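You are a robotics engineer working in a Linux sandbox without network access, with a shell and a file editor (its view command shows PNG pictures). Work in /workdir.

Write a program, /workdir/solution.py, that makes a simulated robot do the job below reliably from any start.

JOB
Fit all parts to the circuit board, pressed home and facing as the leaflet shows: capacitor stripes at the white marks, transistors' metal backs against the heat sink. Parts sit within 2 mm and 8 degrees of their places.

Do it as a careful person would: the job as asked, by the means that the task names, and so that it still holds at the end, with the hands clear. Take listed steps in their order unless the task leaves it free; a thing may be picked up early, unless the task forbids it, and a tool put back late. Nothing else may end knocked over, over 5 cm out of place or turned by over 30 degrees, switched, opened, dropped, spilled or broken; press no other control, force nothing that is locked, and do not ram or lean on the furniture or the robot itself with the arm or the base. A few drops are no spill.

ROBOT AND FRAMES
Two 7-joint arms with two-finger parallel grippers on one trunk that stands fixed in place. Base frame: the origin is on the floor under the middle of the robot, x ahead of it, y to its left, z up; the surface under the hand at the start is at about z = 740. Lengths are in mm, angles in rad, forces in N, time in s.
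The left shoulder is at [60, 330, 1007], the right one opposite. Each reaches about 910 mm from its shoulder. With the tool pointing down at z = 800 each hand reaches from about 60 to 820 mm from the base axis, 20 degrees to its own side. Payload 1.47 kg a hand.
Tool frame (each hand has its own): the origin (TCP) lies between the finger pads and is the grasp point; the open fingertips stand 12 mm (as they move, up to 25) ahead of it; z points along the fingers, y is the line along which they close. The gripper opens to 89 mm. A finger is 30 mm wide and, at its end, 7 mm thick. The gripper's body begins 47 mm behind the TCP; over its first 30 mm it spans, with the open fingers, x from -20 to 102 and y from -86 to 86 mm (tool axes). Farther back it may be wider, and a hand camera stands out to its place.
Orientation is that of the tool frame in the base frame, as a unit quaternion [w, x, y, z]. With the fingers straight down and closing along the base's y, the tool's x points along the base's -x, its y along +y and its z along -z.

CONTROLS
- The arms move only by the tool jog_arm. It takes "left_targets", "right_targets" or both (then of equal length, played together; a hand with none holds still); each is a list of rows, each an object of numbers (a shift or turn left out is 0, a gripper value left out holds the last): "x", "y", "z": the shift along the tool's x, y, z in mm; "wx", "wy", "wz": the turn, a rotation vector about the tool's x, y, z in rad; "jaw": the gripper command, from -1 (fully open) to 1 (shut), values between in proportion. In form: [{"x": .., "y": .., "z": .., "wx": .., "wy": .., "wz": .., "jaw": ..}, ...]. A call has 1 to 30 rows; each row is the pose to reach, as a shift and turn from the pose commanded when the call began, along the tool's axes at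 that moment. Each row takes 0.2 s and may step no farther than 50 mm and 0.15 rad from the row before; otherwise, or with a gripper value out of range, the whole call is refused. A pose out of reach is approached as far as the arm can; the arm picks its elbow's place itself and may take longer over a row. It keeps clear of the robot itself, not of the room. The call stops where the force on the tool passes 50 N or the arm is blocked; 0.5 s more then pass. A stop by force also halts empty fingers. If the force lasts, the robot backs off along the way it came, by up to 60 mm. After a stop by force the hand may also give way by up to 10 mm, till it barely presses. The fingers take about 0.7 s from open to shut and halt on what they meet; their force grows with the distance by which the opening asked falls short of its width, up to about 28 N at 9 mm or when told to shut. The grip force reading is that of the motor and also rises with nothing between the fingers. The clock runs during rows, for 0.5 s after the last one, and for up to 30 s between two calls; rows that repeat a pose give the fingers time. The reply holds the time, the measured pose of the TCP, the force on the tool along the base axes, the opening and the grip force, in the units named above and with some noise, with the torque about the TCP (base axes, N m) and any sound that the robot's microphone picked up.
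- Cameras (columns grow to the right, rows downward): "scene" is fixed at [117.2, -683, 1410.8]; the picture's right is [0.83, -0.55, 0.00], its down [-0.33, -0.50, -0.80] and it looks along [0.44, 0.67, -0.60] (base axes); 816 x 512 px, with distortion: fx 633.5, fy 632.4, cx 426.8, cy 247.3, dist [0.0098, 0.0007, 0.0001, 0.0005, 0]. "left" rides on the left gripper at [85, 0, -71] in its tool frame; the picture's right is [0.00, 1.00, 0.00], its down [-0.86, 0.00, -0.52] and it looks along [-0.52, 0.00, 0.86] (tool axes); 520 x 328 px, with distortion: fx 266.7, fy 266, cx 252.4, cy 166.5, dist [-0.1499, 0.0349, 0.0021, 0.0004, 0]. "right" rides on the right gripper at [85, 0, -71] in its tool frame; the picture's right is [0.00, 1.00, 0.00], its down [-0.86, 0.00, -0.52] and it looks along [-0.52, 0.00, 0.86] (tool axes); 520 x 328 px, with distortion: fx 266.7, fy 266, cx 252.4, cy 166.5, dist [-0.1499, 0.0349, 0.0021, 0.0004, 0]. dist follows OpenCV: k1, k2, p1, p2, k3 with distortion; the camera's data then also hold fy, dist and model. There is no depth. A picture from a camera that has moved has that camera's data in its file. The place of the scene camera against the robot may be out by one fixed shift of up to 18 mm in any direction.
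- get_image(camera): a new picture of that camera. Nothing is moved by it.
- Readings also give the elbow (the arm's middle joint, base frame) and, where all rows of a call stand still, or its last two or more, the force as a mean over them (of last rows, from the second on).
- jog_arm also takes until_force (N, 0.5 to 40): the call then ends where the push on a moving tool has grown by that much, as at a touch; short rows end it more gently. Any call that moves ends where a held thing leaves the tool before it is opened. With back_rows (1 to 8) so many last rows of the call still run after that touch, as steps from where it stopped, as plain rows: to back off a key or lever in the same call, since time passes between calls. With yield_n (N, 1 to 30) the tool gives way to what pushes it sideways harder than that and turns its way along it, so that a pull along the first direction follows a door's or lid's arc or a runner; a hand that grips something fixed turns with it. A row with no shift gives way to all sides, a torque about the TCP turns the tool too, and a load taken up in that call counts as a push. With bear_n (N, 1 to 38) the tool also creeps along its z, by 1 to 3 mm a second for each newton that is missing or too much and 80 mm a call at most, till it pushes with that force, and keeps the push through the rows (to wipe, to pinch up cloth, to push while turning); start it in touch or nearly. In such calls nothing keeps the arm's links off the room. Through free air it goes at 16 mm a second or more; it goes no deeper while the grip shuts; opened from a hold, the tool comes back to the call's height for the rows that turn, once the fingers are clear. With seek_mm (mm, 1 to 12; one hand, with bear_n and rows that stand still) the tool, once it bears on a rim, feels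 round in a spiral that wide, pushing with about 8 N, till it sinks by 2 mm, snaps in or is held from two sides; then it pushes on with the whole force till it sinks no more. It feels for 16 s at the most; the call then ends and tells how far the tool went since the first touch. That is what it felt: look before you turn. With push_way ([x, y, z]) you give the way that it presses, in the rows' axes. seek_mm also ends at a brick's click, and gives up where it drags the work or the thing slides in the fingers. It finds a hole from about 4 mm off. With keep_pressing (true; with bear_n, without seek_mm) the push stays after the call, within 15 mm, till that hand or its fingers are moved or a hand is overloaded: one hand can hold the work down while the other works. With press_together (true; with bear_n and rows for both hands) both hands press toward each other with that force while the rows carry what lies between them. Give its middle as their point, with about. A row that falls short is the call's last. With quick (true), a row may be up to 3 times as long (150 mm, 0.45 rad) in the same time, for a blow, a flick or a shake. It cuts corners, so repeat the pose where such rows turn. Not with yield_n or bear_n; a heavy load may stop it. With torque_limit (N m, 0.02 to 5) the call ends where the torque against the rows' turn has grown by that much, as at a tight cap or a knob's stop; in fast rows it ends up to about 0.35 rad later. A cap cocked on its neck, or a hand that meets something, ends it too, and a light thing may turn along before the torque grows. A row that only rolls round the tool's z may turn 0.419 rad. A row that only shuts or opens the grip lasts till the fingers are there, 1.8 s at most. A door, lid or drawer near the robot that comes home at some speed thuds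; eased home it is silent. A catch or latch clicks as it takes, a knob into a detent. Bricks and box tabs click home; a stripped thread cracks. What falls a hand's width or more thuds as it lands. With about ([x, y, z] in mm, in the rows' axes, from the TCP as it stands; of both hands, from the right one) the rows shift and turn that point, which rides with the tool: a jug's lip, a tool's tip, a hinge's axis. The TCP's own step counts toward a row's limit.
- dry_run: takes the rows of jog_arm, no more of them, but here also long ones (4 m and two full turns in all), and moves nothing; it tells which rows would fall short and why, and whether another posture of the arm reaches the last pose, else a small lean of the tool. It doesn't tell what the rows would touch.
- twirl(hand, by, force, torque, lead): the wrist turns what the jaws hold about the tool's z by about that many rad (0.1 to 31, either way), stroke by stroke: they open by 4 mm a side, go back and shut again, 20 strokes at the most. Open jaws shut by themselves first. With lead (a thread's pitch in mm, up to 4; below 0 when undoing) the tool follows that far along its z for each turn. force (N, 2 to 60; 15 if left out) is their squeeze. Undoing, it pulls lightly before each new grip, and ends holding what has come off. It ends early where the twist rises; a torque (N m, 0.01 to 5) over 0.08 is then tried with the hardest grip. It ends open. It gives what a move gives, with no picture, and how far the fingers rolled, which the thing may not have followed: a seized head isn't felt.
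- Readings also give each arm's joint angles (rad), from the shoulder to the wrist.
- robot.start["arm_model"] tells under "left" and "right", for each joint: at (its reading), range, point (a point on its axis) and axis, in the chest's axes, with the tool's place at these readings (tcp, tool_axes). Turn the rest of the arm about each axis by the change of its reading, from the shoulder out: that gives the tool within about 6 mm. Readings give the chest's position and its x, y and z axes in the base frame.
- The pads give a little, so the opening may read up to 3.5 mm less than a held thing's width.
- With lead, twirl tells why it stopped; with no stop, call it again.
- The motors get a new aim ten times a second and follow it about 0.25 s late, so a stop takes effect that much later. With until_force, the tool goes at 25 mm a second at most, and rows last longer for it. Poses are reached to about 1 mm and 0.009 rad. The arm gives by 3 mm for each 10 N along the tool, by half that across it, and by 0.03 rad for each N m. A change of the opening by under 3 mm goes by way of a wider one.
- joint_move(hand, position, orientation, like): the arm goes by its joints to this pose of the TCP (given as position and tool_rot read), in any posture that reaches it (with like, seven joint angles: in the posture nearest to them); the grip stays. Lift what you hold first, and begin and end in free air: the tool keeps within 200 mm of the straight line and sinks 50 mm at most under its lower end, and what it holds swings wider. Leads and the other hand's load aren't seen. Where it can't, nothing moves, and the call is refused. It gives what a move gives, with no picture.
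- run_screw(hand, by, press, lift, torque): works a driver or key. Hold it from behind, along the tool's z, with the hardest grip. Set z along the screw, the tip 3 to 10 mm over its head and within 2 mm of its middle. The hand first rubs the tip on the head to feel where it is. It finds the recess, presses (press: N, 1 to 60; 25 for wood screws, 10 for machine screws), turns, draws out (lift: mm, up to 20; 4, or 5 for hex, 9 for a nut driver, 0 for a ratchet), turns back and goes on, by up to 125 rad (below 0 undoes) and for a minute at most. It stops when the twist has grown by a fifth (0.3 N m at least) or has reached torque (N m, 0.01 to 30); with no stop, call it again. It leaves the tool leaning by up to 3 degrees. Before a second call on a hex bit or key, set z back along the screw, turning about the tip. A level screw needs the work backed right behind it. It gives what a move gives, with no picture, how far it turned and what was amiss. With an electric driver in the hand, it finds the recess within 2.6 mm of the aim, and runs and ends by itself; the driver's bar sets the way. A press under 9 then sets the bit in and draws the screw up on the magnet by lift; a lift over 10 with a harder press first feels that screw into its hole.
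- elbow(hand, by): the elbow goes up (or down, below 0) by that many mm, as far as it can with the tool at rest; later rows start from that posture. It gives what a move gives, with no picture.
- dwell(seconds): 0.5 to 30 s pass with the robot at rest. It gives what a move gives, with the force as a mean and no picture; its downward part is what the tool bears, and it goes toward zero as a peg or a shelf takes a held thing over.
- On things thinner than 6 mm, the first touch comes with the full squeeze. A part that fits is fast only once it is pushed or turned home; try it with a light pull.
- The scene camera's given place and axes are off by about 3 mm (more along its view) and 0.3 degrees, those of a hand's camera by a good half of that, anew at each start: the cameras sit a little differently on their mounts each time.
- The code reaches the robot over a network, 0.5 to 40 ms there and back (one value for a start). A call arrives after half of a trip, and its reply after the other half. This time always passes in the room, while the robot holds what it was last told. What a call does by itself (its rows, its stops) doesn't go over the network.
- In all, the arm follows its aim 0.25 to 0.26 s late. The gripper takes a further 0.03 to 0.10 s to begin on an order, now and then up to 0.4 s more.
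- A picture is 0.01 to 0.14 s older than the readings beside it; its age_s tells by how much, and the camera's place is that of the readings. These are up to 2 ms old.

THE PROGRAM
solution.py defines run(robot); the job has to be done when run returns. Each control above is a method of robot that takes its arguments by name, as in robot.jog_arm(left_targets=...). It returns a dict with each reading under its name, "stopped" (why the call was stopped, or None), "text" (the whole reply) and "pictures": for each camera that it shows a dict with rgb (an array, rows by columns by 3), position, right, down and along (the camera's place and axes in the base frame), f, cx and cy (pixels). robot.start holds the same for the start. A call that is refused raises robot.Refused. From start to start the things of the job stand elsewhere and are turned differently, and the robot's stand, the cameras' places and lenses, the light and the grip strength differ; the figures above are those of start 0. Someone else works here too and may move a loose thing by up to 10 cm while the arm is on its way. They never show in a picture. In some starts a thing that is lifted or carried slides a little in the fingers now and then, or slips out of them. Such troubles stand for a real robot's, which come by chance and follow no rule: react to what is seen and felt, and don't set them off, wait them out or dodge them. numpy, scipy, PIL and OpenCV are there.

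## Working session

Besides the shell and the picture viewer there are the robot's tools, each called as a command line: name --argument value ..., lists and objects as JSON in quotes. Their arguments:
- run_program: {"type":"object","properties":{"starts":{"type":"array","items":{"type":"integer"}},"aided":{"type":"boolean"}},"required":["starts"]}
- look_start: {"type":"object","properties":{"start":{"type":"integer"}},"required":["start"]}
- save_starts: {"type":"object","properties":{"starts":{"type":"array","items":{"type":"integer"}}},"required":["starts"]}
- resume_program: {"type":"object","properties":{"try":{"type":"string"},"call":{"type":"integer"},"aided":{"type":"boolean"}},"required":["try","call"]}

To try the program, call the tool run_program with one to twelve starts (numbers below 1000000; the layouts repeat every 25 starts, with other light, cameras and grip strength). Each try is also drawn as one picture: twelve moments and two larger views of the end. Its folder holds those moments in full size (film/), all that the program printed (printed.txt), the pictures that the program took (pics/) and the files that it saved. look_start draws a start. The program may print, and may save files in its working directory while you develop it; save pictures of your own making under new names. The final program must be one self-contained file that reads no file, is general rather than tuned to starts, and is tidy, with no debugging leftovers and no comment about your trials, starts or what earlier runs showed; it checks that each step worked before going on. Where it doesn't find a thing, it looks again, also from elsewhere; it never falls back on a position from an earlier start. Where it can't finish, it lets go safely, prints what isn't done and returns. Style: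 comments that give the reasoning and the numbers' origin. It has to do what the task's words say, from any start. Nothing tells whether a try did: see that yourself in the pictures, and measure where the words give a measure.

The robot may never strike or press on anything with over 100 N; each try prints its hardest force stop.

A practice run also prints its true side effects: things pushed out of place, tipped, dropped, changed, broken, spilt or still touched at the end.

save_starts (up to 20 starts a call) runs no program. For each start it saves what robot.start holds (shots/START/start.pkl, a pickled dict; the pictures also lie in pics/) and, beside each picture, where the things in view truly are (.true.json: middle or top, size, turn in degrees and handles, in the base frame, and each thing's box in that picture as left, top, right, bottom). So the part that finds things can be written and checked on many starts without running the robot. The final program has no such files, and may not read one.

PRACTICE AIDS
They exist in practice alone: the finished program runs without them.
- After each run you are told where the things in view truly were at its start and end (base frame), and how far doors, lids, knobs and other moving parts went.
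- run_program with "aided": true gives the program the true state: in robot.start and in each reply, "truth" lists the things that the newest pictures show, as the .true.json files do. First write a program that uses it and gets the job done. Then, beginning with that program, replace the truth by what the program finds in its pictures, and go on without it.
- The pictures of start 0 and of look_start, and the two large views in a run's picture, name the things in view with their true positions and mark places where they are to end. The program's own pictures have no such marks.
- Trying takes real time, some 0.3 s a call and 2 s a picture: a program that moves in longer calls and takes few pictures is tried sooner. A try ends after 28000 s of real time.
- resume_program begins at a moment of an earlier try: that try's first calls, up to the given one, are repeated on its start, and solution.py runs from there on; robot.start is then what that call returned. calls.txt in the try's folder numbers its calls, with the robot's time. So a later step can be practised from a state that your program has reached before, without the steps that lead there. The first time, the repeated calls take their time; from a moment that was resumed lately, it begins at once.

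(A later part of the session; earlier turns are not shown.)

run_program --starts '[0,1,2,3,4,5,6,7,9,10,11,12]' --aided true

```text
start 0: the program ran to its end; ended at 1736 s after 937 calls; force stops 0; side effects: none; picture: runs/017_start0/film.png
truly, at the start (base frame, mm): power transistor middle [540.0, 286.0, 771.0], turned -90.0 degrees; power transistor middle [540.0, 238.0, 771.0], turned -90.0 degrees; power transistor middle [540.0, 190.0, 771.0], turned 90.0 degrees; power transistor middle [540.0, 142.0, 771.0], turned -90.0 degrees; heat sink middle [682.0, 232.0, 761.0], turned 74.0 degrees; capacitor middle [701.0, -229.0, 753.0], turned 135.0 degrees; capacitor middle [605.0, -289.0, 776.0], turned 0.0 degrees; capacitor middle [714.0, -327.0, 759.0], turned 110.0 degrees; choke coil middle [402.0, -311.0, 759.0], turned 99.0 degrees; relay middle [429.0, -176.0, 768.0], turned -145.0 degrees; screw terminal middle [441.0, 12.0, 758.0], turned -134.0 degrees; screw terminal middle [363.0, 113.0, 758.0], turned 5.0 degrees; logic card middle [474.0, 146.0, 772.0], turned -90.0 degrees; orange blade fuse middle [409.0, -41.0, 755.0], turned -73.0 degrees; yellow blade fuse middle [663.0, -302.0, 755.0], turned 125.0 degrees; circuit board fixture middle [545.0, -39.0, 766.0], turned -90.0 degrees
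truly, at the end (base frame, mm): power transistor middle [584.0, -21.0, 778.0], turned -90.0 degrees; power transistor middle [584.0, -57.0, 778.0], turned -90.0 degrees; power transistor middle [584.0, 15.0, 778.0], turned -90.0 degrees; power transistor middle [584.0, -93.0, 778.0], turned -90.0 degrees; heat sink middle [597.0, -39.0, 785.0], turned -90.0 degrees; capacitor middle [543.0, 40.0, 783.0], turned -90.0 degrees; capacitor middle [543.0, 2.0, 783.0], turned -90.0 degrees; capacitor middle [543.0, -39.0, 783.0], turned -90.0 degrees; choke coil middle [543.0, -79.0, 781.0], turned -90.0 degrees; relay middle [543.0, -121.0, 788.0], turned -91.0 degrees; screw terminal middle [493.0, 45.0, 776.0], turned -90.0 degrees; screw terminal middle [493.0, 9.0, 776.0], turned -90.0 degrees; logic card middle [495.0, -37.0, 788.0], turned -90.0 degrees; orange blade fuse middle [495.0, -83.0, 787.0], turned 90.0 degrees
sim 1736 real 3161 cpu 314 MB 399 calls 937 insp 26 |

start 1: the program ran to its end; ended at 4502 s after 2405 calls; force stops 0; side effects: none; picture: runs/017_start1/film.png
truly, at the start (base frame, mm): power transistor middle [640.0, 236.0, 771.0], turned -90.0 degrees; power transistor middle [640.0, 188.0, 771.0], turned -90.0 degrees; power transistor middle [640.0, 140.0, 771.0], turned 90.0 degrees; power transistor middle [640.0, 92.0, 771.0], turned -90.0 degrees; heat sink middle [813.0, 139.0, 750.0], turned -90.0 degrees; capacitor middle [705.0, -279.0, 776.0], turned -90.0 degrees; capacitor middle [705.0, -339.0, 776.0], turned 0.0 degrees; capacitor middle [748.0, -496.0, 752.0], turned 179.0 degrees; choke coil middle [522.0, -338.0, 766.0], turned 108.0 degrees; relay middle [765.0, -348.0, 768.0], turned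 -18.0 degrees; screw terminal middle [546.0, 32.0, 758.0], turned -111.0 degrees; screw terminal middle [471.0, 202.0, 758.0], turned -17.0 degrees; logic card middle [574.0, 96.0, 772.0], turned -90.0 degrees; orange blade fuse middle [756.0, -238.0, 755.0], turned 87.0 degrees; yellow blade fuse middle [501.0, -31.0, 755.0], turned -47.0 degrees
truly, at the end (base frame, mm): power transistor middle [670.0, -146.0, 778.0], turned -91.0 degrees; power transistor middle [671.0, -74.0, 778.0], turned -91.0 degrees; power transistor middle [670.0, -110.0, 778.0], turned -91.0 degrees; power transistor middle [671.0, -39.0, 778.0], turned -91.0 degrees; heat sink middle [813.0, 139.0, 750.0], turned -90.0 degrees; capacitor middle [631.0, -11.0, 783.0], turned -91.0 degrees; capacitor middle [630.0, -92.0, 783.0], turned -91.0 degrees; capacitor middle [631.0, -51.0, 783.0], turned -90.0 degrees; choke coil middle [630.0, -132.0, 781.0], turned 89.0 degrees; relay middle [629.0, -174.0, 788.0], turned -91.0 degrees; screw terminal middle [581.0, -8.0, 776.0], turned -91.0 degrees; screw terminal middle [581.0, -44.0, 776.0], turned -91.0 degrees; logic card middle [583.0, -85.0, 781.0], turned -99.0 degrees; orange blade fuse middle [603.0, -133.0, 773.0], turned 89.0 degrees; yellow blade fuse middle [581.0, -174.0, 787.0], turned -91.0 degrees
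^^^^^^^^^^^^^^^^
  File "solution.py", line 2201, in w
    try: r=f(*a,**k)
           ~^^^^^^^^
  File "solution.py", line 1495, in overview
    return arm.photograph_from(poses, joints)
           ~~~~~~~~~~~~~~~~~~~^^^^^^^^^^^^^^^
  File "solution.py", line 1389, in photograph_from
    self.travel(poses[k])
    ~~~~~~~~~~~^^^^^^^^^^
  File "solution.py", line 1313, in travel
    if self.swing(stops[way[1]], q[way[1]]):
       ~~~~~~~~~~^^^^^^^^^^^^^^^^^^^^^^^^^^
  File "solution.py", line 1335, in swing
    reply = self.cell.command("joint_move", hand=self.side, position=goal[:3, 3].tolist(),
                              orientation=[float(c) for c in (w, *xyz)], like=way[k].tolist())
  File "solution.py", line 2269, in _cmd
    if self.readings['time_s']>LIMIT: raise RuntimeError('too long')
                                      ^^^^^^^^^^^^^^^^^^^^^^^^^^^^^^
RuntimeError: too long

sim 4502 real 7493 cpu 772 MB 375 calls 2387 insp 61 | transistor1@170 inspect: it can't be made out in the fingers | transistor1@183 inspect: it can't be made out in the fingers | transistor3@402 inspect: it can't be made out in the fingers | transistor3@414 inspect: it can't be made out in the fingers | transistor4@571 inspect: it can't be made out in the fingers | transistor4@609 best_pick: no hand can get at it | heat sink1@870 best_pick: no hand can get at it | heat sink1@879 best_pick: no hand can get at it | heat sink1@888 best_pick: no hand can get at it | heat sink1@898 best_pick: no hand can get at it | heat sink1@921 best_pick: no hand can get at it | heat sink1@932 best_pick: no hand can get at it | heat sink1@943 best_pick: no hand can get at it | heat sink1@952 best_pick: no hand can get at it | heat sink1@975 best_pick: no hand can get at it | heat sink1@983 best_pick: no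 hand can get at it | heat sink1@993 best_pick: no hand

start 2: the program ran to its end; ended at 2183 s after 1189 calls; force stops 0; side effects: none; picture: runs/017_start2/film.png
truly, at the start (base frame, mm): power transistor middle [590.0, 386.0, 771.0], turned -90.0 degrees; power transistor middle [590.0, 338.0, 771.0], turned -90.0 degrees; power transistor middle [590.0, 290.0, 771.0], turned 90.0 degrees; power transistor middle [590.0, 242.0, 771.0], turned -90.0 degrees; heat sink middle [749.0, 348.0, 751.0], turned 92.0 degrees; capacitor middle [775.0, -46.0, 752.0], turned -88.0 degrees; capacitor middle [743.0, -209.0, 757.0], turned -35.0 degrees; capacitor middle [745.0, -238.0, 759.0], turned -6.0 degrees; choke coil middle [467.0, -111.0, 764.0], turned -98.0 degrees; relay middle [452.0, 1.0, 768.0], turned 81.0 degrees; screw terminal middle [704.0, 452.0, 747.0], turned -132.0 degrees; screw terminal middle [463.0, 146.0, 758.0], turned 31.0 degrees; logic card middle [524.0, 246.0, 772.0], turned -90.0 degrees; orange blade fuse middle [707.0, -137.0, 755.0], turned 101.0 degrees; yellow blade fuse middle [619.0, -322.0, 744.0], turned -31.0 degrees; circuit board fixture middle [595.0, 61.0, 766.0], turned -90.0 degrees
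truly, at the end (base frame, mm): power transistor middle [634.0, 79.0, 778.0], turned -90.0 degrees; power transistor middle [634.0, 43.0, 778.0], turned -90.0 degrees; power transistor middle [634.0, 7.0, 778.0], turned -90.0 degrees; power transistor middle [634.0, 115.0, 778.0], turned -90.0 degrees; heat sink middle [647.0, 61.0, 785.0], turned -90.0 degrees; capacitor middle [594.0, 141.0, 783.0], turned -90.0 degrees; capacitor middle [593.0, 101.0, 783.0], turned -90.0 degrees; capacitor middle [593.0, 60.0, 783.0], turned -90.0 degrees; choke coil middle [593.0, 21.0, 781.0], turned -90.0 degrees; relay middle [593.0, -21.0, 789.0], turned -90.0 degrees; screw terminal middle [543.0, 109.0, 776.0], turned -90.0 degrees; screw terminal middle [544.0, 145.0, 776.0], turned -90.0 degrees; logic card middle [545.0, 63.0, 789.0], turned -90.0 degrees; orange blade fuse middle [545.0, 17.0, 787.0], turned 90.0 degrees; yellow blade fuse middle [545.0, -22.0, 786.0], turned 90.0 degrees
sim 2184 real 3877 cpu 227 MB 410 calls 1185 insp 35 | relay1@883 inspect: it slipped out of the fingers | terminal1@1210 hand_over: it slipped out of the fingers | terminal2@1428 inspect: it slipped out of the fingers

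start 3: the program ran to its end; ended at 4502 s after 2596 calls; force stops 0; side effects: pcb choke is still touched; picture: runs/017_start3/film.png
truly, at the start (base frame, mm): power transistor middle [590.0, 286.0, 771.0], turned -90.0 degrees; power transistor middle [590.0, 238.0, 771.0], turned -90.0 degrees; power transistor middle [590.0, 190.0, 771.0], turned 90.0 degrees; power transistor middle [590.0, 142.0, 771.0], turned -90.0 degrees; heat sink middle [729.0, 232.0, 761.0], turned -99.0 degrees; capacitor middle [776.0, -221.0, 753.0], turned 79.0 degrees; capacitor middle [742.0, -322.0, 757.0], turned 109.0 degrees; capacitor middle [673.0, -435.0, 753.0], turned -65.0 degrees; choke coil middle [430.0, -68.0, 759.0], turned 135.0 degrees; relay middle [453.0, -339.0, 768.0], turned 48.0 degrees; screw terminal middle [547.0, 335.0, 747.0], turned -169.0 degrees; screw terminal middle [655.0, 101.0, 758.0], turned -7.0 degrees; logic card middle [524.0, 146.0, 772.0], turned -90.0 degrees; orange blade fuse middle [530.0, -424.0, 744.0], turned 57.0 degrees; yellow blade fuse middle [745.0, -415.0, 744.0], turned 36.0 degrees; controller job board middle [560.0, -39.0, 751.0], turned -90.0 degrees
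truly, at the end (base frame, mm): power transistor middle [605.0, -102.0, 778.0], turned -89.0 degrees; heat sink middle [618.0, -48.0, 785.0], turned -89.0 degrees; capacitor middle [562.0, 31.0, 783.0], turned -89.0 degrees; capacitor middle [563.0, -10.0, 783.0], turned -89.0 degrees; capacitor middle [564.0, -49.0, 783.0], turned -89.0 degrees; choke coil middle [589.0, -290.0, 840.0], turned 140.0 degrees; relay middle [657.0, -218.0, 780.0], turned -34.0 degrees; screw terminal middle [655.0, 101.0, 758.0], turned -7.0 degrees; logic card middle [524.0, 146.0, 772.0], turned -90.0 degrees; orange blade fuse middle [530.0, -424.0, 744.0], turned 57.0 degrees; yellow blade fuse middle [745.0, -415.0, 744.0], turned 36.0 degrees; circuit board fixture middle [566.0, -49.0, 766.0], turned -89.0 degrees; controller job board middle [560.0, -39.0, 751.0], turned -90.0 degrees; controller leaflet middle [910.0, 18.0, 873.0], turned -87.0 degrees
8, in recover
    insist(lay_down, arm)
    ~~~~~~^^^^^^^^^^^^^^^
  File "solution.py", line 1998, in insist
    return action(*arguments)
  File "solution.py", line 2201, in w
    try: r=f(*a,**k)
           ~^^^^^^^^
  File "solution.py", line 2075, in lay_down
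    arm.travel(shift(ABOVE * Z) @ T)
    ~~~~~~~~~~^^^^^^^^^^^^^^^^^^^^^^
  File "solution.py", line 1313, in travel
    if self.swing(stops[way[1]], q[way[1]]):
       ~~~~~~~~~~^^^^^^^^^^^^^^^^^^^^^^^^^^
  File "solution.py", line 1335, in swing
    reply = self.cell.command("joint_move", hand=self.side, position=goal[:3, 3].tolist(),
                              orientation=[float(c) for c in (w, *xyz)], like=way[k].tolist())
  File "solution.py", line 2269, in _cmd
    if self.readings['time_s']>LIMIT: raise RuntimeError('too long')
                                      ^^^^^^^^^^^^^^^^^^^^^^^^^^^^^^
RuntimeError: too long

sim 4502 real 6993 cpu 443 MB 384 calls 2585 insp 112 | transistor1@158 press_home: it slipped out of the fingers | transistor1@216 hand_over: it slipped out of the fingers | transistor1@266 inspect: it slipped out of the fingers | transistor1@308 inspect: it slipped out of the fingers | transistor1@355 inspect: it slipped out of the fingers | relay1@1885 inspect: it slipped out of the fingers | relay1@2045 press_home: the robot refuses to go there | relay1@2145 lay_down: it slipped out of the fingers | relay1@2196 hand_over: it slipped out of the fingers | relay1@2272 inspect: it slipped out of the fingers | relay1@2521 inspect: it slipped out of the fingers | relay1@2568 close_on: the fingers met something on their way | relay1@2607 hand_over: it slipped out of the fingers | choke1@3322 press_home: the robot refuses to go there | choke1@3711 inspect: it slipped out of the fingers | choke1@3745 close_on: the fingers met something on their wa

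start 4: the program ran to its end; ended at 1550 s after 853 calls; force stops 0; side effects: none; picture: runs/017_start4/film.png
truly, at the start (base frame, mm): power transistor middle [540.0, 336.0, 771.0], turned -90.0 degrees; power transistor middle [540.0, 288.0, 771.0], turned -90.0 degrees; power transistor middle [540.0, 240.0, 771.0], turned 90.0 degrees; power transistor middle [540.0, 192.0, 771.0], turned -90.0 degrees; heat sink middle [681.0, 313.0, 761.0], turned 108.0 degrees; capacitor middle [724.0, -177.0, 752.0], turned 69.0 degrees; capacitor middle [755.0, -232.0, 753.0], turned 6.0 degrees; capacitor middle [614.0, -381.0, 758.0], turned 126.0 degrees; choke coil middle [492.0, -390.0, 748.0], turned -53.0 degrees; relay middle [362.0, -113.0, 768.0], turned -95.0 degrees; screw terminal middle [664.0, 177.0, 758.0], turned 176.0 degrees; screw terminal middle [405.0, -18.0, 758.0], turned 97.0 degrees; logic card middle [474.0, 196.0, 772.0], turned -90.0 degrees; orange blade fuse middle [691.0, -51.0, 749.0], turned -89.0 degrees; yellow blade fuse middle [403.0, -199.0, 755.0], turned -18.0 degrees; circuit board fixture middle [545.0, 11.0, 766.0], turned -90.0 degrees
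truly, at the end (base frame, mm): power transistor middle [584.0, -7.0, 778.0], turned -90.0 degrees; power transistor middle [584.0, -43.0, 778.0], turned -90.0 degrees; power transistor middle [584.0, 29.0, 778.0], turned -90.0 degrees; power transistor middle [584.0, 65.0, 778.0], turned -90.0 degrees; heat sink middle [597.0, 11.0, 785.0], turned -90.0 degrees; capacitor middle [543.0, 91.0, 783.0], turned -90.0 degrees; capacitor middle [543.0, 51.0, 783.0], turned -90.0 degrees; capacitor middle [543.0, 11.0, 783.0], turned -90.0 degrees; choke coil middle [543.0, -29.0, 781.0], turned -90.0 degrees; relay middle [543.0, -71.0, 790.0], turned -90.0 degrees; screw terminal middle [493.0, 95.0, 776.0], turned -90.0 degrees; screw terminal middle [493.0, 59.0, 776.0], turned -90.0 degrees; logic card middle [495.0, 14.0, 788.0], turned -90.0 degrees; orange blade fuse middle [495.0, -33.0, 786.0], turned 90.0 degrees; yellow blade fuse middle [495.0, -72.0, 786.0], turned 90.0 degrees
sim 1550 real 2730 cpu 174 MB 413 calls 853 insp 23 |

start 5: the program ran to its end; ended at 4501 s after 2242 calls; force stops 0; side effects: pcb choke on the floor; picture: runs/017_start5/film.png
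truly, at the start (base frame, mm): power transistor middle [540.0, 286.0, 771.0], turned -90.0 degrees; power transistor middle [540.0, 238.0, 771.0], turned -90.0 degrees; power transistor middle [540.0, 190.0, 771.0], turned 90.0 degrees; power transistor middle [540.0, 142.0, 771.0], turned -90.0 degrees; heat sink middle [610.0, 211.0, 778.0], turned -90.0 degrees; capacitor middle [605.0, -229.0, 776.0], turned -90.0 degrees; capacitor middle [708.0, -284.0, 759.0], turned 95.0 degrees; capacitor middle [583.0, -423.0, 752.0], turned -174.0 degrees; choke coil middle [389.0, -61.0, 759.0], turned -145.0 degrees; relay middle [413.0, -186.0, 768.0], turned 170.0 degrees; screw terminal middle [352.0, 44.0, 758.0], turned 90.0 degrees; screw terminal middle [508.0, 342.0, 747.0], turned -98.0 degrees; logic card middle [474.0, 146.0, 772.0], turned -90.0 degrees; orange blade fuse middle [401.0, -386.0, 755.0], turned 30.0 degrees; yellow blade fuse middle [542.0, -437.0, 744.0], turned -94.0 degrees; circuit board fixture middle [545.0, -39.0, 766.0], turned -90.0 degrees
truly, at the end (base frame, mm): power transistor middle [578.0, -92.0, 778.0], turned -92.0 degrees; power transistor middle [579.0, -56.0, 778.0], turned -92.0 degrees; power transistor middle [581.0, 16.0, 778.0], turned -92.0 degrees; power transistor middle [580.0, -20.0, 778.0], turned -92.0 degrees; heat sink middle [593.0, -38.0, 785.0], turned -92.0 degrees; capacitor middle [542.0, 43.0, 783.0], turned -92.0 degrees; capacitor middle [540.0, 3.0, 783.0], turned -92.0 degrees; capacitor middle [539.0, -36.0, 783.0], turned -92.0 degrees; relay middle [554.0, -177.0, 765.0], turned 179.0 degrees; screw terminal middle [353.0, 44.0, 758.0], turned 90.0 degrees; screw terminal middle [508.0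, 342.0, 747.0], turned -98.0 degrees; logic card middle [474.0, 146.0, 772.0], turned -90.0 degrees; orange blade fuse middle [401.0, -384.0, 755.0], turned 29.0 degrees; yellow blade fuse middle [542.0, -437.0, 744.0], turned -94.0 degrees; circuit board fixture middle [541.0, -37.0, 766.0], turned -92.0 degrees; controller job board middle [511.0, -39.0, 751.0], turned -90.0 degrees
 least)
                              ~~~~~~~~~~~~~~~~~~~^^^^^^^^^^^^^^^^^^^^^^^^^^^^^
  File "solution.py", line 1530, in close_pictures
    pictures += arm.photograph_from(T[k], q[k])
                ~~~~~~~~~~~~~~~~~~~^^^^^^^^^^^^
  File "solution.py", line 1389, in photograph_from
    self.travel(poses[k])
    ~~~~~~~~~~~^^^^^^^^^^
  File "solution.py", line 1313, in travel
    if self.swing(stops[way[1]], q[way[1]]):
       ~~~~~~~~~~^^^^^^^^^^^^^^^^^^^^^^^^^^
  File "solution.py", line 1335, in swing
    reply = self.cell.command("joint_move", hand=self.side, position=goal[:3, 3].tolist(),
                              orientation=[float(c) for c in (w, *xyz)], like=way[k].tolist())
  File "solution.py", line 2269, in _cmd
    if self.readings['time_s']>LIMIT: raise RuntimeError('too long')
                                      ^^^^^^^^^^^^^^^^^^^^^^^^^^^^^^
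RuntimeError: too long

sim 4501 real 7632 cpu 381 MB 405 calls 2241 insp 87 | transistor1@135 pick_up: it slipped out of the fingers | relay1@956 inspect: it slipped out of the fingers | relay1@1522 inspect: it slipped out of the fingers | relay1@1778 press_home: it slipped out of the fingers | relay1@1813 close_on: the fingers met something on their way | relay1@1834 close_on: the fingers met something on their way | relay1@1865 inspect: it slipped out of the fingers | relay1@2760 inspect: it slipped out of the fingers | choke1@2976 press_home: it slipped out of the fingers | choke1@3557 pick_up: it slipped out of the fingers | choke1@3735 inspect: it slipped out of the fingers | choke1@3866 inspect: it slipped out of the fingers | choke1@3914 inspect: it slipped out of the fingers | choke1@4496 press_home: it slipped out of the fingers

start 6: the program ran to its end; ended at 2997 s after 1637 calls; force stops 0; side effects: none; picture: runs/017_start6/film.png
truly, at the start (base frame, mm): power transistor middle [440.0, 286.0, 771.0], turned -90.0 degrees; power transistor middle [440.0, 238.0, 771.0], turned -90.0 degrees; power transistor middle [440.0, 190.0, 771.0], turned 90.0 degrees; power transistor middle [440.0, 142.0, 771.0], turned -90.0 degrees; heat sink middle [510.0, 211.0, 778.0], turned -90.0 degrees; capacitor middle [597.0, -211.0, 759.0], turned -122.0 degrees; capacitor middle [625.0, -323.0, 753.0], turned 135.0 degrees; capacitor middle [574.0, -462.0, 753.0], turned 100.0 degrees; choke coil middle [665.0, -179.0, 753.0], turned -36.0 degrees; relay middle [282.0, -148.0, 768.0], turned -88.0 degrees; screw terminal middle [287.0, 351.0, 747.0], turned 160.0 degrees; screw terminal middle [597.0, 231.0, 750.0], turned 69.0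 degrees; logic card middle [374.0, 146.0, 772.0], turned -90.0 degrees; orange blade fuse middle [485.0, -437.0, 744.0], turned 92.0 degrees; yellow blade fuse middle [572.0, -273.0, 755.0], turned 19.0 degrees; circuit board fixture middle [445.0, -39.0, 766.0], turned -90.0 degrees
truly, at the end (base frame, mm): power transistor middle [483.0, -21.0, 778.0], turned -90.0 degrees; power transistor middle [484.0, 15.0, 778.0], turned -90.0 degrees; power transistor middle [483.0, -92.0, 778.0], turned -90.0 degrees; power transistor middle [483.0, -57.0, 778.0], turned -90.0 degrees; heat sink middle [497.0, -39.0, 785.0], turned -90.0 degrees; capacitor middle [443.0, -38.0, 783.0], turned -90.0 degrees; capacitor middle [443.0, 2.0, 783.0], turned -90.0 degrees; capacitor middle [443.0, 41.0, 783.0], turned -90.0 degrees; choke coil middle [443.0, -78.0, 781.0], turned 90.0 degrees; relay middle [442.0, -120.0, 790.0], turned -90.0 degrees; screw terminal middle [393.0, 10.0, 776.0], turned -90.0 degrees; screw terminal middle [393.0, 46.0, 776.0], turned -90.0 degrees; logic card middle [395.0, -36.0, 789.0], turned -90.0 degrees; orange blade fuse middle [394.0, -82.0, 787.0], turned -90.0 degrees; yellow blade fuse middle [394.0, -121.0, 786.0], turned 90.0 degrees
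sim 2997 real 4918 cpu 572 MB 429 calls 1637 insp 28 | capacitor1@579 inspect: it slipped out of the fingers | choke1@1194 close_on: the fingers met something on their way | choke1@2223 close_on: the fingers did not close on it as they should | terminal2@2538 inspect: it slipped out of the fingers

start 7: the program ran to its end; ended at 4516 s after 2180 calls; force stops 0; side effects: none; picture: runs/017_start7/film.png
truly, at the start (base frame, mm): power transistor middle [540.0, 386.0, 771.0], turned -90.0 degrees; power transistor middle [540.0, 338.0, 771.0], turned -90.0 degrees; power transistor middle [540.0, 290.0, 771.0], turned 90.0 degrees; power transistor middle [540.0, 242.0, 771.0], turned -90.0 degrees; heat sink middle [694.0, 314.0, 758.0], turned -101.0 degrees; capacitor middle [629.0, -78.0, 763.0], turned -97.0 degrees; capacitor middle [735.0, -99.0, 753.0], turned -174.0 degrees; capacitor middle [692.0, -213.0, 758.0], turned -103.0 degrees; choke coil middle [399.0, -179.0, 759.0], turned 36.0 degrees; relay middle [568.0, -337.0, 754.0], turned -15.0 degrees; screw terminal middle [387.0, 300.0, 758.0], turned -17.0 degrees; screw terminal middle [397.0, 114.0, 758.0], turned 103.0 degrees; logic card middle [474.0, 246.0, 772.0], turned -90.0 degrees; orange blade fuse middle [418.0, 60.0, 755.0], turned -80.0 degrees; yellow blade fuse middle [675.0, 133.0, 755.0], turned -98.0 degrees; circuit board fixture middle [545.0, 61.0, 766.0], turned -90.0 degrees
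truly, at the end (base frame, mm): power transistor middle [552.0, -177.0, 791.0], turned -117.0 degrees; power transistor middle [568.0, -145.0, 789.0], turned -117.0 degrees; power transistor middle [584.0, -113.0, 788.0], turned -117.0 degrees; power transistor middle [601.0, -81.0, 787.0], turned -117.0 degrees; heat sink middle [588.0, -135.0, 795.0], turned -117.0 degrees; capacitor middle [578.0, -49.0, 794.0], turned -113.0 degrees; capacitor middle [540.0, -110.0, 792.0], turned -117.0 degrees; capacitor middle [558.0, -75.0, 791.0], turned -117.0 degrees; choke coil middle [516.0, -203.0, 798.0], turned 59.0 degrees; relay middle [536.0, -148.0, 795.0], turned 90.0 degrees; screw terminal middle [387.0, 299.0, 758.0], turned -17.0 degrees; screw terminal middle [398.0, 114.0, 758.0], turned 103.0 degrees; logic card middle [474.0, 246.0, 772.0], turned -90.0 degrees; orange blade fuse middle [419.0, 59.0, 755.0], turned -80.0 degrees; yellow blade fuse middle [676.0, 133.0, 755.0], turned -98.0 degrees; circuit board fixture middle [542.0, -112.0, 775.0], turned -117.0 degrees
, part.kind.radius)
                ~~~~~~~~~~~~~~~~~~~^^^^^^^^^^^^^^^^^^^^^^^^^^^^^^^
  File "solution.py", line 1530, in close_pictures
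    pictures += arm.photograph_from(T[k], q[k])
                ~~~~~~~~~~~~~~~~~~~^^^^^^^^^^^^
  File "solution.py", line 1389, in photograph_from
    self.travel(poses[k])
    ~~~~~~~~~~~^^^^^^^^^^
  File "solution.py", line 1313, in travel
    if self.swing(stops[way[1]], q[way[1]]):
       ~~~~~~~~~~^^^^^^^^^^^^^^^^^^^^^^^^^^
  File "solution.py", line 1335, in swing
    reply = self.cell.command("joint_move", hand=self.side, position=goal[:3, 3].tolist(),
                              orientation=[float(c) for c in (w, *xyz)], like=way[k].tolist())
  File "solution.py", line 2269, in _cmd
    if self.readings['time_s']>LIMIT: raise RuntimeError('too long')
                                      ^^^^^^^^^^^^^^^^^^^^^^^^^^^^^^
RuntimeError: too long

sim 4516 real 9208 cpu 2947 MB 411 calls 2180 insp 33 | heat sink1@397 close_on: the fingers did not close on it as they should | heat sink1@524 press_home: it slipped out of the fingers | relay1@1227 press_home: it slipped out of the fingers | relay1@2497 close_on: the fingers met something on their way | choke1@3650 close_on: the fingers met something on their way | choke1@3679 close_on: the fingers met something on their way | choke1@3701 close_on: the fingers met something on their way

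start 9: the program ran to its end; ended at 4505 s after 2170 calls; force stops 0; side effects: none; picture: runs/017_start9/film.png
truly, at the start (base frame, mm): power transistor middle [490.0, 336.0, 771.0], turned -90.0 degrees; power transistor middle [490.0, 288.0, 771.0], turned -90.0 degrees; power transistor middle [490.0, 240.0, 771.0], turned 90.0 degrees; power transistor middle [490.0, 192.0, 771.0], turned -90.0 degrees; heat sink middle [560.0, 261.0, 778.0], turned -90.0 degrees; capacitor middle [655.0, -196.0, 753.0], turned -166.0 degrees; capacitor middle [618.0, -266.0, 764.0], turned -175.0 degrees; capacitor middle [516.0, -374.0, 753.0], turned -130.0 degrees; choke coil middle [396.0, -57.0, 759.0], turned -150.0 degrees; relay middle [348.0, -274.0, 768.0], turned -79.0 degrees; screw terminal middle [345.0, 347.0, 763.0], turned -90.0 degrees; screw terminal middle [393.0, 70.0, 758.0], turned -161.0 degrees; logic card middle [424.0, 196.0, 772.0], turned -90.0 degrees; orange blade fuse middle [471.0, -374.0, 744.0], turned 137.0 degrees; yellow blade fuse middle [325.0, 21.0, 755.0], turned -139.0 degrees; circuit board fixture middle [495.0, 11.0, 766.0], turned -90.0 degrees
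truly, at the end (base frame, mm): power transistor middle [510.0, -119.0, 790.0], turned -75.0 degrees; power transistor middle [501.0, -85.0, 788.0], turned -76.0 degrees; power transistor middle [482.0, -14.0, 784.0], turned -75.0 degrees; power transistor middle [492.0, -50.0, 786.0], turned -76.0 degrees; heat sink middle [511.0, -63.0, 793.0], turned -75.0 degrees; capacitor middle [437.0, 1.0, 791.0], turned -75.0 degrees; capacitor middle [447.0, -37.0, 793.0], turned -75.0 degrees; capacitor middle [458.0, -78.0, 797.0], turned -76.0 degrees; relay middle [478.0, -157.0, 810.0], turned -76.0 degrees; screw terminal middle [346.0, 347.0, 763.0], turned -90.0 degrees; screw terminal middle [346.0, 51.0, 758.0], turned 167.0 degrees; logic card middle [424.0, 196.0, 772.0], turned -90.0 degrees; orange blade fuse middle [471.0, -374.0, 744.0], turned 137.0 degrees; yellow blade fuse middle [326.0, 21.0, 755.0], turned -139.0 degrees; circuit board fixture middle [458.0, -77.0, 777.0], turned -75.0 degrees; controller job board middle [460.0, 11.0, 751.0], turned -90.0 degrees
, part.kind.radius)
                ~~~~~~~~~~~~~~~~~~~^^^^^^^^^^^^^^^^^^^^^^^^^^^^^^^
  File "solution.py", line 1530, in close_pictures
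    pictures += arm.photograph_from(T[k], q[k])
                ~~~~~~~~~~~~~~~~~~~^^^^^^^^^^^^
  File "solution.py", line 1389, in photograph_from
    self.travel(poses[k])
    ~~~~~~~~~~~^^^^^^^^^^
  File "solution.py", line 1313, in travel
    if self.swing(stops[way[1]], q[way[1]]):
       ~~~~~~~~~~^^^^^^^^^^^^^^^^^^^^^^^^^^
  File "solution.py", line 1335, in swing
    reply = self.cell.command("joint_move", hand=self.side, position=goal[:3, 3].tolist(),
                              orientation=[float(c) for c in (w, *xyz)], like=way[k].tolist())
  File "solution.py", line 2269, in _cmd
    if self.readings['time_s']>LIMIT: raise RuntimeError('too long')
                                      ^^^^^^^^^^^^^^^^^^^^^^^^^^^^^^
RuntimeError: too long

sim 4505 real 8359 cpu 2696 MB 402 calls 2170 insp 17 | relay1@912 press_home: it slipped out of the fingers | relay1@953 inspect: it slipped out of the fingers | relay1@1076 inspect: it slipped out of the fingers | choke1@2759 close_on: the fingers met something on their way | choke1@2799 close_on: the fingers met something on their way | choke1@3023 pick_up: it was moved | choke1@3116 close_on: the fingers met something on their way | choke1@3387 close_on: the fingers met something on their way

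start 10: the program ran to its end; ended at 2136 s after 1172 calls; force stops 0; side effects: none; picture: runs/017_start10/film.png
truly, at the start (base frame, mm): power transistor middle [440.0, 286.0, 771.0], turned -90.0 degrees; power transistor middle [440.0, 238.0, 771.0], turned -90.0 degrees; power transistor middle [440.0, 190.0, 771.0], turned 90.0 degrees; power transistor middle [440.0, 142.0, 771.0], turned -90.0 degrees; heat sink middle [597.0, 185.0, 757.0], turned -94.0 degrees; capacitor middle [599.0, -223.0, 753.0], turned -93.0 degrees; capacitor middle [505.0, -289.0, 776.0], turned 0.0 degrees; capacitor middle [465.0, -433.0, 752.0], turned 103.0 degrees; choke coil middle [606.0, -427.0, 748.0], turned -117.0 degrees; relay middle [627.0, -274.0, 754.0], turned 139.0 degrees; screw terminal middle [463.0, 350.0, 747.0], turned -68.0 degrees; screw terminal middle [373.0, 358.0, 747.0], turned 90.0 degrees; logic card middle [374.0, 146.0, 772.0], turned -90.0 degrees; orange blade fuse middle [312.0, -211.0, 755.0], turned -106.0 degrees; yellow blade fuse middle [318.0, -8.0, 755.0], turned -110.0 degrees; circuit board fixture middle [445.0, -39.0, 766.0], turned -90.0 degrees
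truly, at the end (base frame, mm): power transistor middle [484.0, -93.0, 778.0], turned -90.0 degrees; power transistor middle [484.0, -57.0, 778.0], turned -90.0 degrees; power transistor middle [484.0, -21.0, 778.0], turned -90.0 degrees; power transistor middle [484.0, 15.0, 778.0], turned -90.0 degrees; heat sink middle [497.0, -39.0, 785.0], turned -90.0 degrees; capacitor middle [443.0, -39.0, 783.0], turned -90.0 degrees; capacitor middle [443.0, 1.0, 783.0], turned -90.0 degrees; capacitor middle [443.0, 41.0, 783.0], turned -90.0 degrees; choke coil middle [443.0, -79.0, 781.0], turned 90.0 degrees; relay middle [444.0, -121.0, 788.0], turned -90.0 degrees; screw terminal middle [393.0, 9.0, 776.0], turned -90.0 degrees; screw terminal middle [393.0, 45.0, 776.0], turned -90.0 degrees; logic card middle [395.0, -37.0, 788.0], turned -90.0 degrees; orange blade fuse middle [395.0, -84.0, 787.0], turned -90.0 degrees; yellow blade fuse middle [396.0, -122.0, 787.0], turned -90.0 degrees; circuit board fixture middle [445.0, -39.0, 766.0], turned -90.0 degrees
sim 2136 real 3775 cpu 272 MB 493 calls 1172 insp 35 | capacitor1@632 press_home: it slipped out of the fingers | relay1@1056 inspect: it slipped out of the fingers | relay1@1110 inspect: it slipped out of the fingers | terminal1@1474 press_home: it slipped out of the fingers

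start 11: the program ran to its end; ended at 4512 s after 2242 calls; force stops 6, the hardest at 50 N; side effects: pcb board is still touched; picture: runs/017_start11/film.png
truly, at the start (base frame, mm): power transistor middle [490.0, 336.0, 771.0], turned -90.0 degrees; power transistor middle [490.0, 288.0, 771.0], turned -90.0 degrees; power transistor middle [490.0, 240.0, 771.0], turned 90.0 degrees; power transistor middle [490.0, 192.0, 771.0], turned -90.0 degrees; heat sink middle [642.0, 222.0, 758.0], turned 80.0 degrees; capacitor middle [550.0, -203.0, 776.0], turned -78.0 degrees; capacitor middle [638.0, -290.0, 760.0], turned -21.0 degrees; capacitor middle [656.0, -336.0, 759.0], turned 65.0 degrees; choke coil middle [361.0, -274.0, 759.0], turned 144.0 degrees; relay middle [676.0, -287.0, 754.0], turned -136.0 degrees; screw terminal middle [336.0, 64.0, 758.0], turned -111.0 degrees; screw terminal middle [356.0, 342.0, 758.0], turned 83.0 degrees; logic card middle [424.0, 196.0, 772.0], turned -90.0 degrees; orange blade fuse middle [612.0, -167.0, 755.0], turned -100.0 degrees; yellow blade fuse middle [357.0, -115.0, 755.0], turned 145.0 degrees; circuit board fixture middle [495.0, 11.0, 766.0], turned -90.0 degrees
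truly, at the end (base frame, mm): power transistor middle [380.0, 3.0, 778.0], turned -110.0 degrees; power transistor middle [368.0, -31.0, 778.0], turned -110.0 degrees; power transistor middle [405.0, 71.0, 778.0], turned -110.0 degrees; power transistor middle [392.0, 37.0, 778.0], turned -110.0 degrees; heat sink middle [399.0, 16.0, 785.0], turned -110.0 degrees; capacitor middle [346.0, -173.0, 776.0], turned -97.0 degrees; capacitor middle [635.0, -296.0, 753.0], turned -40.0 degrees; capacitor middle [656.0, -336.0, 759.0], turned 65.0 degrees; choke coil middle [144.0, -179.0, 759.0], turned 123.0 degrees; relay middle [475.0, -237.0, 754.0], turned -78.0 degrees; screw terminal middle [228.0, 133.0, 758.0], turned -129.0 degrees; screw terminal middle [337.0, 388.0, 758.0], turned 63.0 degrees; logic card middle [353.0, 228.0, 772.0], turned -109.0 degrees; orange blade fuse middle [408.0, -183.0, 755.0], turned -106.0 degrees; yellow blade fuse middle [176.0, -50.0, 755.0], turned 128.0 degrees; circuit board fixture middle [350.0, 33.0, 766.0], turned -110.0 degrees
, part.kind.radius)
                ~~~~~~~~~~~~~~~~~~~^^^^^^^^^^^^^^^^^^^^^^^^^^^^^^^
  File "solution.py", line 1530, in close_pictures
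    pictures += arm.photograph_from(T[k], q[k])
                ~~~~~~~~~~~~~~~~~~~^^^^^^^^^^^^
  File "solution.py", line 1389, in photograph_from
    self.travel(poses[k])
    ~~~~~~~~~~~^^^^^^^^^^
  File "solution.py", line 1313, in travel
    if self.swing(stops[way[1]], q[way[1]]):
       ~~~~~~~~~~^^^^^^^^^^^^^^^^^^^^^^^^^^
  File "solution.py", line 1335, in swing
    reply = self.cell.command("joint_move", hand=self.side, position=goal[:3, 3].tolist(),
                              orientation=[float(c) for c in (w, *xyz)], like=way[k].tolist())
  File "solution.py", line 2269, in _cmd
    if self.readings['time_s']>LIMIT: raise RuntimeError('too long')
                                      ^^^^^^^^^^^^^^^^^^^^^^^^^^^^^^
RuntimeError: too long

sim 4512 real 13297 cpu 2455 MB 428 calls 2242 insp 17 | transistor2@214 inspect: it slipped out of the fingers | transistor3@357 pick_up: it slipped out of the fingers | heat sink1@626 pick_up: it slipped out of the fingers | capacitor1@817 pick_up: it slipped out of the fingers | capacitor1@857 pick_up: it slipped out of the fingers | capacitor1@897 pick_up: it slipped out of the fingers | capacitor1@936 pick_up: it slipped out of the fingers | capacitor1@970 pick_up: it slipped out of the fingers | capacitor1@1011 pick_up: it slipped out of the fingers | capacitor1@1056 pick_up: it slipped out of the fingers | capacitor1@1100 pick_up: it slipped out of the fingers | capacitor1@1139 pick_up: it slipped out of the fingers | capacitor1@1178 pick_up: it slipped out of the fingers | capacitor1@1215 pick_up: it could not be lifted | capacitor1@1217 lay_down: it slipped out of the fingers | capacitor1@1255 pick_up: it slipped out of the fingers |

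start 12: the program ran to its end; ended at 1764 s after 958 calls; force stops 0; side effects: none; picture: runs/017_start12/film.png
truly, at the start (base frame, mm): power transistor middle [590.0, 336.0, 771.0], turned -90.0 degrees; power transistor middle [590.0, 288.0, 771.0], turned -90.0 degrees; power transistor middle [590.0, 240.0, 771.0], turned 90.0 degrees; power transistor middle [590.0, 192.0, 771.0], turned -90.0 degrees; heat sink middle [744.0, 320.0, 758.0], turned -108.0 degrees; capacitor middle [765.0, -181.0, 752.0], turned -35.0 degrees; capacitor middle [761.0, -263.0, 753.0], turned -81.0 degrees; capacitor middle [690.0, -381.0, 752.0], turned -14.0 degrees; choke coil middle [739.0, 11.0, 754.0], turned 113.0 degrees; relay middle [464.0, -223.0, 769.0], turned 72.0 degrees; screw terminal middle [535.0, 385.0, 747.0], turned 166.0 degrees; screw terminal middle [472.0, 90.0, 758.0], turned 151.0 degrees; logic card middle [524.0, 196.0, 772.0], turned -90.0 degrees; orange blade fuse middle [531.0, -375.0, 744.0], turned -4.0 degrees; yellow blade fuse middle [635.0, -376.0, 744.0], turned -173.0 degrees; circuit board fixture middle [595.0, 11.0, 766.0], turned -90.0 degrees
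truly, at the end (base frame, mm): power transistor middle [634.0, -43.0, 778.0], turned -90.0 degrees; power transistor middle [634.0, -7.0, 778.0], turned -90.0 degrees; power transistor middle [634.0, 29.0, 778.0], turned -90.0 degrees; power transistor middle [634.0, 66.0, 778.0], turned -90.0 degrees; heat sink middle [647.0, 11.0, 786.0], turned -90.0 degrees; capacitor middle [593.0, 51.0, 783.0], turned -90.0 degrees; capacitor middle [593.0, 92.0, 784.0], turned -90.0 degrees; capacitor middle [593.0, 12.0, 783.0], turned -90.0 degrees; choke coil middle [593.0, -28.0, 781.0], turned 90.0 degrees; relay middle [593.0, -71.0, 789.0], turned -90.0 degrees; screw terminal middle [543.0, 59.0, 777.0], turned -90.0 degrees; screw terminal middle [543.0, 95.0, 776.0], turned -90.0 degrees; logic card middle [545.0, 13.0, 788.0], turned -90.0 degrees; orange blade fuse middle [545.0, -33.0, 786.0], turned -90.0 degrees; yellow blade fuse middle [545.0, -72.0, 786.0], turned -90.0 degrees
sim 1764 real 3105 cpu 233 MB 421 calls 946 insp 26 |
```

```bash
cd /workdir; head -12 /tmp/mon.txt; sed -n 200,212p /tmp/mon.txt; cat dev/lg.py dev/ins.py; for s in 1 3 5 7 9 11; do echo "== $s"; grep -a "########" runs/017_start$s/log.txt | awk '{printf "%s:%s%s ", $1,$4,($5=="cpu"?"":$5)}'; echo; done
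```

```text
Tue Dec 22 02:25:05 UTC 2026
Mem:            3987         380        3130          13         721        3606
  RSS %CPU COMMAND
14112  0.4 /process_api --firecracker-init --addr 0.0.0.0:2024 --max-ws-buffer-size 32768 --block-lo
 5220  0.0 bash /dev/fd/3
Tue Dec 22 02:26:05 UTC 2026
Mem:            3987         373        3147          13         711        3614
  RSS %CPU COMMAND
14112  0.4 /process_api --firecracker-init --addr 0.0.0.0:2024 --max-ws-buffer-size 32768 --block-lo
 5220  0.0 bash /dev/fd/3
Mem:            3987        3801         117          13         306         185
  RSS %CPU COMMAND
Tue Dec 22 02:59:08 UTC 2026
Mem:            3987        3805         107          13         312         181
  RSS %CPU COMMAND
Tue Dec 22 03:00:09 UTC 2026
Mem:            3987        3818         101          13         306         169
# lg.py run from to : compact log
import sys,re
L=open(f'/workdir/runs/{sys.argv[1]}/log.txt').read().split('\n'); a,b=float(sys.argv[2]),float(sys.argv[3]); out=[]
for l in L:
    m=re.match(r'\s*(\d+) (.*)',l)
    if not m or not a<=int(m[1])<=b: continue
    s=' '.join(m[2].split())
    if s in('let_go','recover','= find_parts','check_fitted') or re.search(r'F \[.*\]$',s) and len(sys.argv)<5: continue
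    s=re.sub(r'stopped in row \d+ \(\w+ hand\): ','',s); s=s.replace('; the commanded pose is now the measured one','').replace('jog_arm ','').replace('it sank and bears again, or is held from two sides','SANK').replace('. ',' ').replace('.]',']').replace('[ ','[').replace('= ','').replace('still_there','st')
    print(m[1],s[:200])
# ins.py TRY : one line per insertion
import sys,re,glob
for f in sorted(glob.glob(f'/workdir/runs/{sys.argv[1]}_*/log.txt')):
    print('==',f.split('/')[3]); now=''; cur=None; fih=''; err=''
    for l in open(f):
        s=' '.join(l.split()); m=re.search(r'#### ([a-z ]+\d)',s)
        if m:
            now=m[1][:5]+m[1][-1]
            if cur: print(cur); cur=None
        if len(sys.argv)>2 and not any(now.startswith(k) for k in sys.argv[2:]): continue
        if '= fit_in_hand' in s: fih=re.search(r'q\S+',s)[0]+' '+re.search(r'lead\S+',s)[0]
        if '= inspect' in s: err=re.sub(r'\(\d+\)','',s.split('inspect')[1]).replace('ERR','').replace('. ',' ').replace('.]',']').replace('[ ','[')
        if re.match(r'\d+ press_home',s):
            if cur: print(cur)
            cur=f"{s.split()[0]} {now} {s.split()[2][0]}{s.split()[3][4:]} {fih}{err}:"
        m=re.search(r'jog_arm \w+ F \[(.*?)\] w \S+ \[(.*?)\] (\S.*)',s)
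        if m and cur and 'True' not in cur and 'False' not in cur:
            cur+=f" {'F' if 'FORCE' in m[3] else 'seek' if 'sank' in m[3] else '' if 'snap' in m[3] else m[3][-70:-45]}{'SNAP'*('snap' in m[3])}@{m[2].split()[-1]}"
        if '= press_home' in s and cur: cur+=' '+s.split('press_home ')[1].replace('. ',' ')
        if cur and '= locate' in s and 'True' in cur and '|' not in cur: cur+=' | '+' '.join(re.findall(r'q-?\d\S+|o0\S+|lead\S+|d\[.*deg',s)).replace('. ',' ')
    if cur: print(cur)
== 1
98:transistor1 230:transistor2 355:transistor3 482:transistor4 857:heatsink1 1004:capacitor1 1090:capacitor2 1231:capacitor3 1304:relay1 1382:choke1 1495:terminal1 1611:terminal2 1714:yellowfuse1 1834:orangefuse1 2603:logiccard1 4197:heatsink1 4360:orangefuse1 
== 3
87:transistor1 492:transistor2 569:transistor3 653:transistor4 731:heatsink1 854:capacitor1 972:capacitor2 1055:capacitor3 1170:relay1 2607:choke1 
== 5
81:transistor1 255:transistor2 323:transistor3 402:transistor4 480:heatsink1 565:capacitor1 639:capacitor2 752:capacitor3 872:relay1 2760:choke1 
== 7
80:transistor1 175:transistor2 241:transistor3 308:transistor4 374:heatsink1 646:capacitor1 801:capacitor2 891:capacitor3 1012:relay1 3405:choke1 
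== 9
78:transistor1 264:transistor2 334:transistor3 408:transistor4 482:heatsink1 557:capacitor1 646:capacitor2 759:capacitor3 867:relay1 1846:choke1 
== 11
80:transistor1 175:transistor2 334:transistor3 515:transistor4 592:heatsink1 784:capacitor1 1255:capacitor2 1723:capacitor3 2213:relay1 3383:choke1 
```

```bash
cd /workdir; python3 dev/lg.py 017_start3 1170 1600 | cut -c1-190
```

```text
1170 locate capacitor q1.56 c1.97[1.5 2 2.3] o0.55 lead397 d[0.1 -0.5 -0 ] 1.8deg ERR[0.1 -0.4 0.1] yaw-1 tilt1(0)
1170 there q1.51 c1.99[1.5 2.1 2.3] o0.53 lead0 d[0.1 -0.4 -0.1] 1.5deg
1170 fill ######## relay1 cpu 160 real 1859 call 633
1170 look_at relay [-142 -300 3] z[-0.02 -0.01 1 ]
1180 locate relay q1.73 c1.49[1.2 1.6 1.6] o0.61 lead107 d[0.3 -0.6 0 ] 0.7deg ERR[0.4 -0.5 -0.2] yaw1 tilt1(0)
1180 pick_up right w27.4 cost0.6 z[0 0 -1] y[0 -1 0] tip[0 0 8.5] lean1
1188 st True q1.55 c1.09[1.1] o0.54 lead0
1193 close_on width 28.0 of 27.4 off [0.1 -1.7 -0 ]
1196 inspect right
1214 fit_in_hand q1.48 c1.39[2 0.6 1.4 1.3] o0.52 lead194 d[-0.6 -1.2 1.7] 1.1deg w28.3 y[-0 -1 0]
1214 inspect ERR[-0.9 -1.4 0.6] yaw0 tilt-0(56)
1214 press_home right lean1
1224 #662 right F [1.3, -0.8, -0.4] w 28.0 [-2.6 -81.6 19.2] FORCE
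1243 press_home False [-2.4 4.7 40.5] 0.6deg
1243 inspect right
1246 #666 joint_move right F [-1.5, 0.5, -1.4] w 28.5 [38 -185.7 62.9] heard: thud
1258 fit_in_hand q1.44 c1.63[1.7 1.5 1.7 1.5] o0.50 lead101 d[0.2 0.1 2.5] 1.8deg w28.8 y[-0 -1 -0.03]
1258 inspect ERR[-0.9 -0.3 0.5] yaw1 tilt-0(46)
1258 press_home right lean2
1271 press_home False [-1.9 -1.3 46.9] 0.3deg
1271 inspect right
1286 fit_in_hand q1.36 c1.71[2 1.6 1.5 1.5] o0.48 lead96 d[0 -0.1 0.1] 0.4deg w28.8 y[-0 -1 -0.03]
1286 inspect ERR[-0.4 1 0.7] yaw1 tilt1(46)
1286 press_home right lean2
1297 press_home False [-0.6 -0.6 47.9] 0.5deg
1297 inspect right
1312 fit_in_hand q1.63 c0.86[1.8 0.5 0.6 0.6] o0.57 lead197 d[0.8 -0.4 1 ] 2.1deg w28.4 y[-0.01 -1 -0.01]
1312 inspect ERR[-0.3 0 0.6] yaw1 tilt0(47)
1312 press_home right lean1
1320 #711 right F [0.3, 0.0, 0.4] w 28.1 [-2.1 -81.3 25.9] FORCE
1322 press_home False [-0.9 0.3 47.8] 0.5deg
1322 inspect right
1340 fit_in_hand q1.48 c0.55[1.5 0.1 0.2 0.4] o0.53 lead206 d[-0.3 0.2 -1.3] 0.6deg w28.4 y[-0 -1 -0.01]
1340 inspect ERR[0 -1.5 1.2] yaw0 tilt-0(44)
1340 lay_down
1347 #727 right F [0.4, 0.4, 0.7] w 28.1 [58.8 -265.1 4.9] FORCE
1351 look_at relay [60 -266 17] z[-0 -0 1]
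1361 locate relay q1.60 c1.40[1.2 1.3 1.7] o0.56 lead90 d[0.4 -0 -2.3] 1.8deg ERR[1.2 -0.5 0.1] yaw1 tilt2(0)
1361 pick_up right w27.4 cost0.5 z[0 -0 -1] y[1 0 0] tip[0 -0 3.5] lean2
1366 st True q1.61 c1.86[1.9] o0.56 lead0
1371 close_on width 28.1 of 27.4 off [-0.2 -0.8 0.1]
1375 inspect right
1389 fit_in_hand q1.53 c1.01[2 0.8 0.5 0.7] o0.54 lead293 d[0.2 -0.9 -0.6] 0.3deg w28.4 y[1 -0 0]
1389 inspect ERR[0.2 -0.1 0.5] yaw1 tilt0(42)
1389 press_home right lean0
1399 #757 right F [-0.5, -0.3, 0.0] w 28.1 [-2.7 -80.8 34.5] FORCE
1400 #758 right F [-0.3, 0.7, 0.6] w 28.1 [-1.6 -80.7 34.3] FORCE
1402 press_home False [1.2 0.3 53.4] 0.2deg
1402 inspect right
1415 fit_in_hand q1.51 c1.02[2 0.7 0.7 0.6] o0.53 lead289 d[-0 0.2 0.5] 0.1deg w28.4 y[1 -0 -0]
1415 inspect ERR[0.1 1 0.3] yaw0 tilt0(39)
1415 press_home right lean0
1424 #773 right F [-0.5, -0.1, 0.9] w 28.1 [-0.8 -81.8 33.8] FORCE
1426 #774 right F [-1.1, 0.8, 0.0] w 28.1 [-0.8 -81.7 33.8] FORCE
1427 press_home False [1.5 -0.7 51.8] 0.1deg
1427 inspect right
1442 fit_in_hand q1.36 c1.07[2.1 0.8 0.5 0.8] o0.48 lead269 d[-0.6 -0 3 ] 2.5deg w28.4 y[1 -0 0.01]
1442 inspect ERR[-0.5 1.4 -0.4] yaw2 tilt-2(39)
1442 press_home right lean2
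1452 #789 right F [-0.1, 0.0, 0.1] w 28.1 [-2 -80.7 31.3] FORCE
1453 #790 right F [-1.0, 0.1, 0.2] w 28.1 [-1.7 -80.5 31.3] FORCE
1454 press_home False [0.5 -0.8 52.1] 0.2deg
1454 inspect right
1470 fit_in_hand q1.71 c1.59[2.1 1.5 1.1 1.3] o0.60 lead262 d[1 0.1 1.8] 2.3deg w28.4 y[1 0 0.01]
1470 inspect ERR[-0.8 1.2 -0.7] yaw-0 tilt0(46)
1470 press_home right lean0
1479 #805 right F [-0.4, -0.6, 0.5] w 28.1 [-1.7 -80.7 29 ] FORCE
1480 #806 right F [0.4, 0.1, 0.3] w 28.1 [-0.8 -80.4 29 ] FORCE
1481 press_home False [0.6 -0.7 51.7] 0.3deg
1481 inspect right
1495 fit_in_hand q1.51 c0.90[1.8 0.7 0.5 0.6] o0.53 lead284 d[0.1 -0.3 -0.9] 0.4deg w28.4 y[1 -0 0]
1495 inspect ERR[-0.5 -0.3 0 ] yaw-1 tilt-0(42)
1495 lay_down
1502 #819 right F [-0.6, -0.1, -0.5] w 28.1 [58.3 -213.1 2.8] FORCE
1506 look_at relay [58 -213 15] z[-0 -0 1]
1517 locate relay q1.46 c1.82[2.2 1.7 1.5] o0.51 lead83 d[0.9 -1.4 -0.5] 2.3deg ERR[0 -0.6 -0.2] yaw1 tilt2(0)
1517 pick_up right w27.4 cost3.5 z[0 -0 -1] y[1 0 0] tip[0 -0 3.5] lean2
1524 st True q1.63 c1.62[1.6] o0.57 lead0
1529 close_on width 28.0 of 27.4 off [-1.4 -0.9 0.2]
1533 inspect right
1546 fit_in_hand q1.44 c0.96[1.7 0.7 0.5 0.8] o0.50 lead300 d[-1.8 -0.8 -1.2] 0.2deg w28.3 y[1 -0 -0]
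1546 inspect ERR[-1 0 0.6] yaw1 tilt-1(39)
1546 press_home right lean0
1552 #848 right F [-1.0, -0.7, 1.9] w 28.0 [-2.2 -81.8 35.2] FORCE
1553 #849 right F [0.1, -0.7, 0.7] w 28.0 [-1.7 -81.7 35.1] FORCE
1554 press_home False [0.8 0.2 51.3] 0.7deg
1554 inspect right
1568 fit_in_hand q1.53 c1.05[2.2 0.8 0.5 0.7] o0.54 lead352 d[-0.4 -0.1 5.5] 0.2deg w28.3 y[1 -0 -0]
1568 inspect ERR[-0.4 0.1 0.2] yaw0 tilt1(41)
1568 press_home right lean0
1578 #865 right F [-1.3, -1.6, 0.9] w 28.0 [-1 -81.8 29.4] FORCE
1580 press_home False [0.6 -0.3 49.2] 0.3deg
1580 inspect right
1594 fit_in_hand q1.61 c1.58[2.1 1.5 1.1 1.3] o0.56 lead255 d[0.3 0 0.6] 0.2deg w28.3 y[1 0 -0]
1594 inspect ERR[-0 0.9 -0.1] yaw-1 tilt0(46)
1594 press_home right lean0
```

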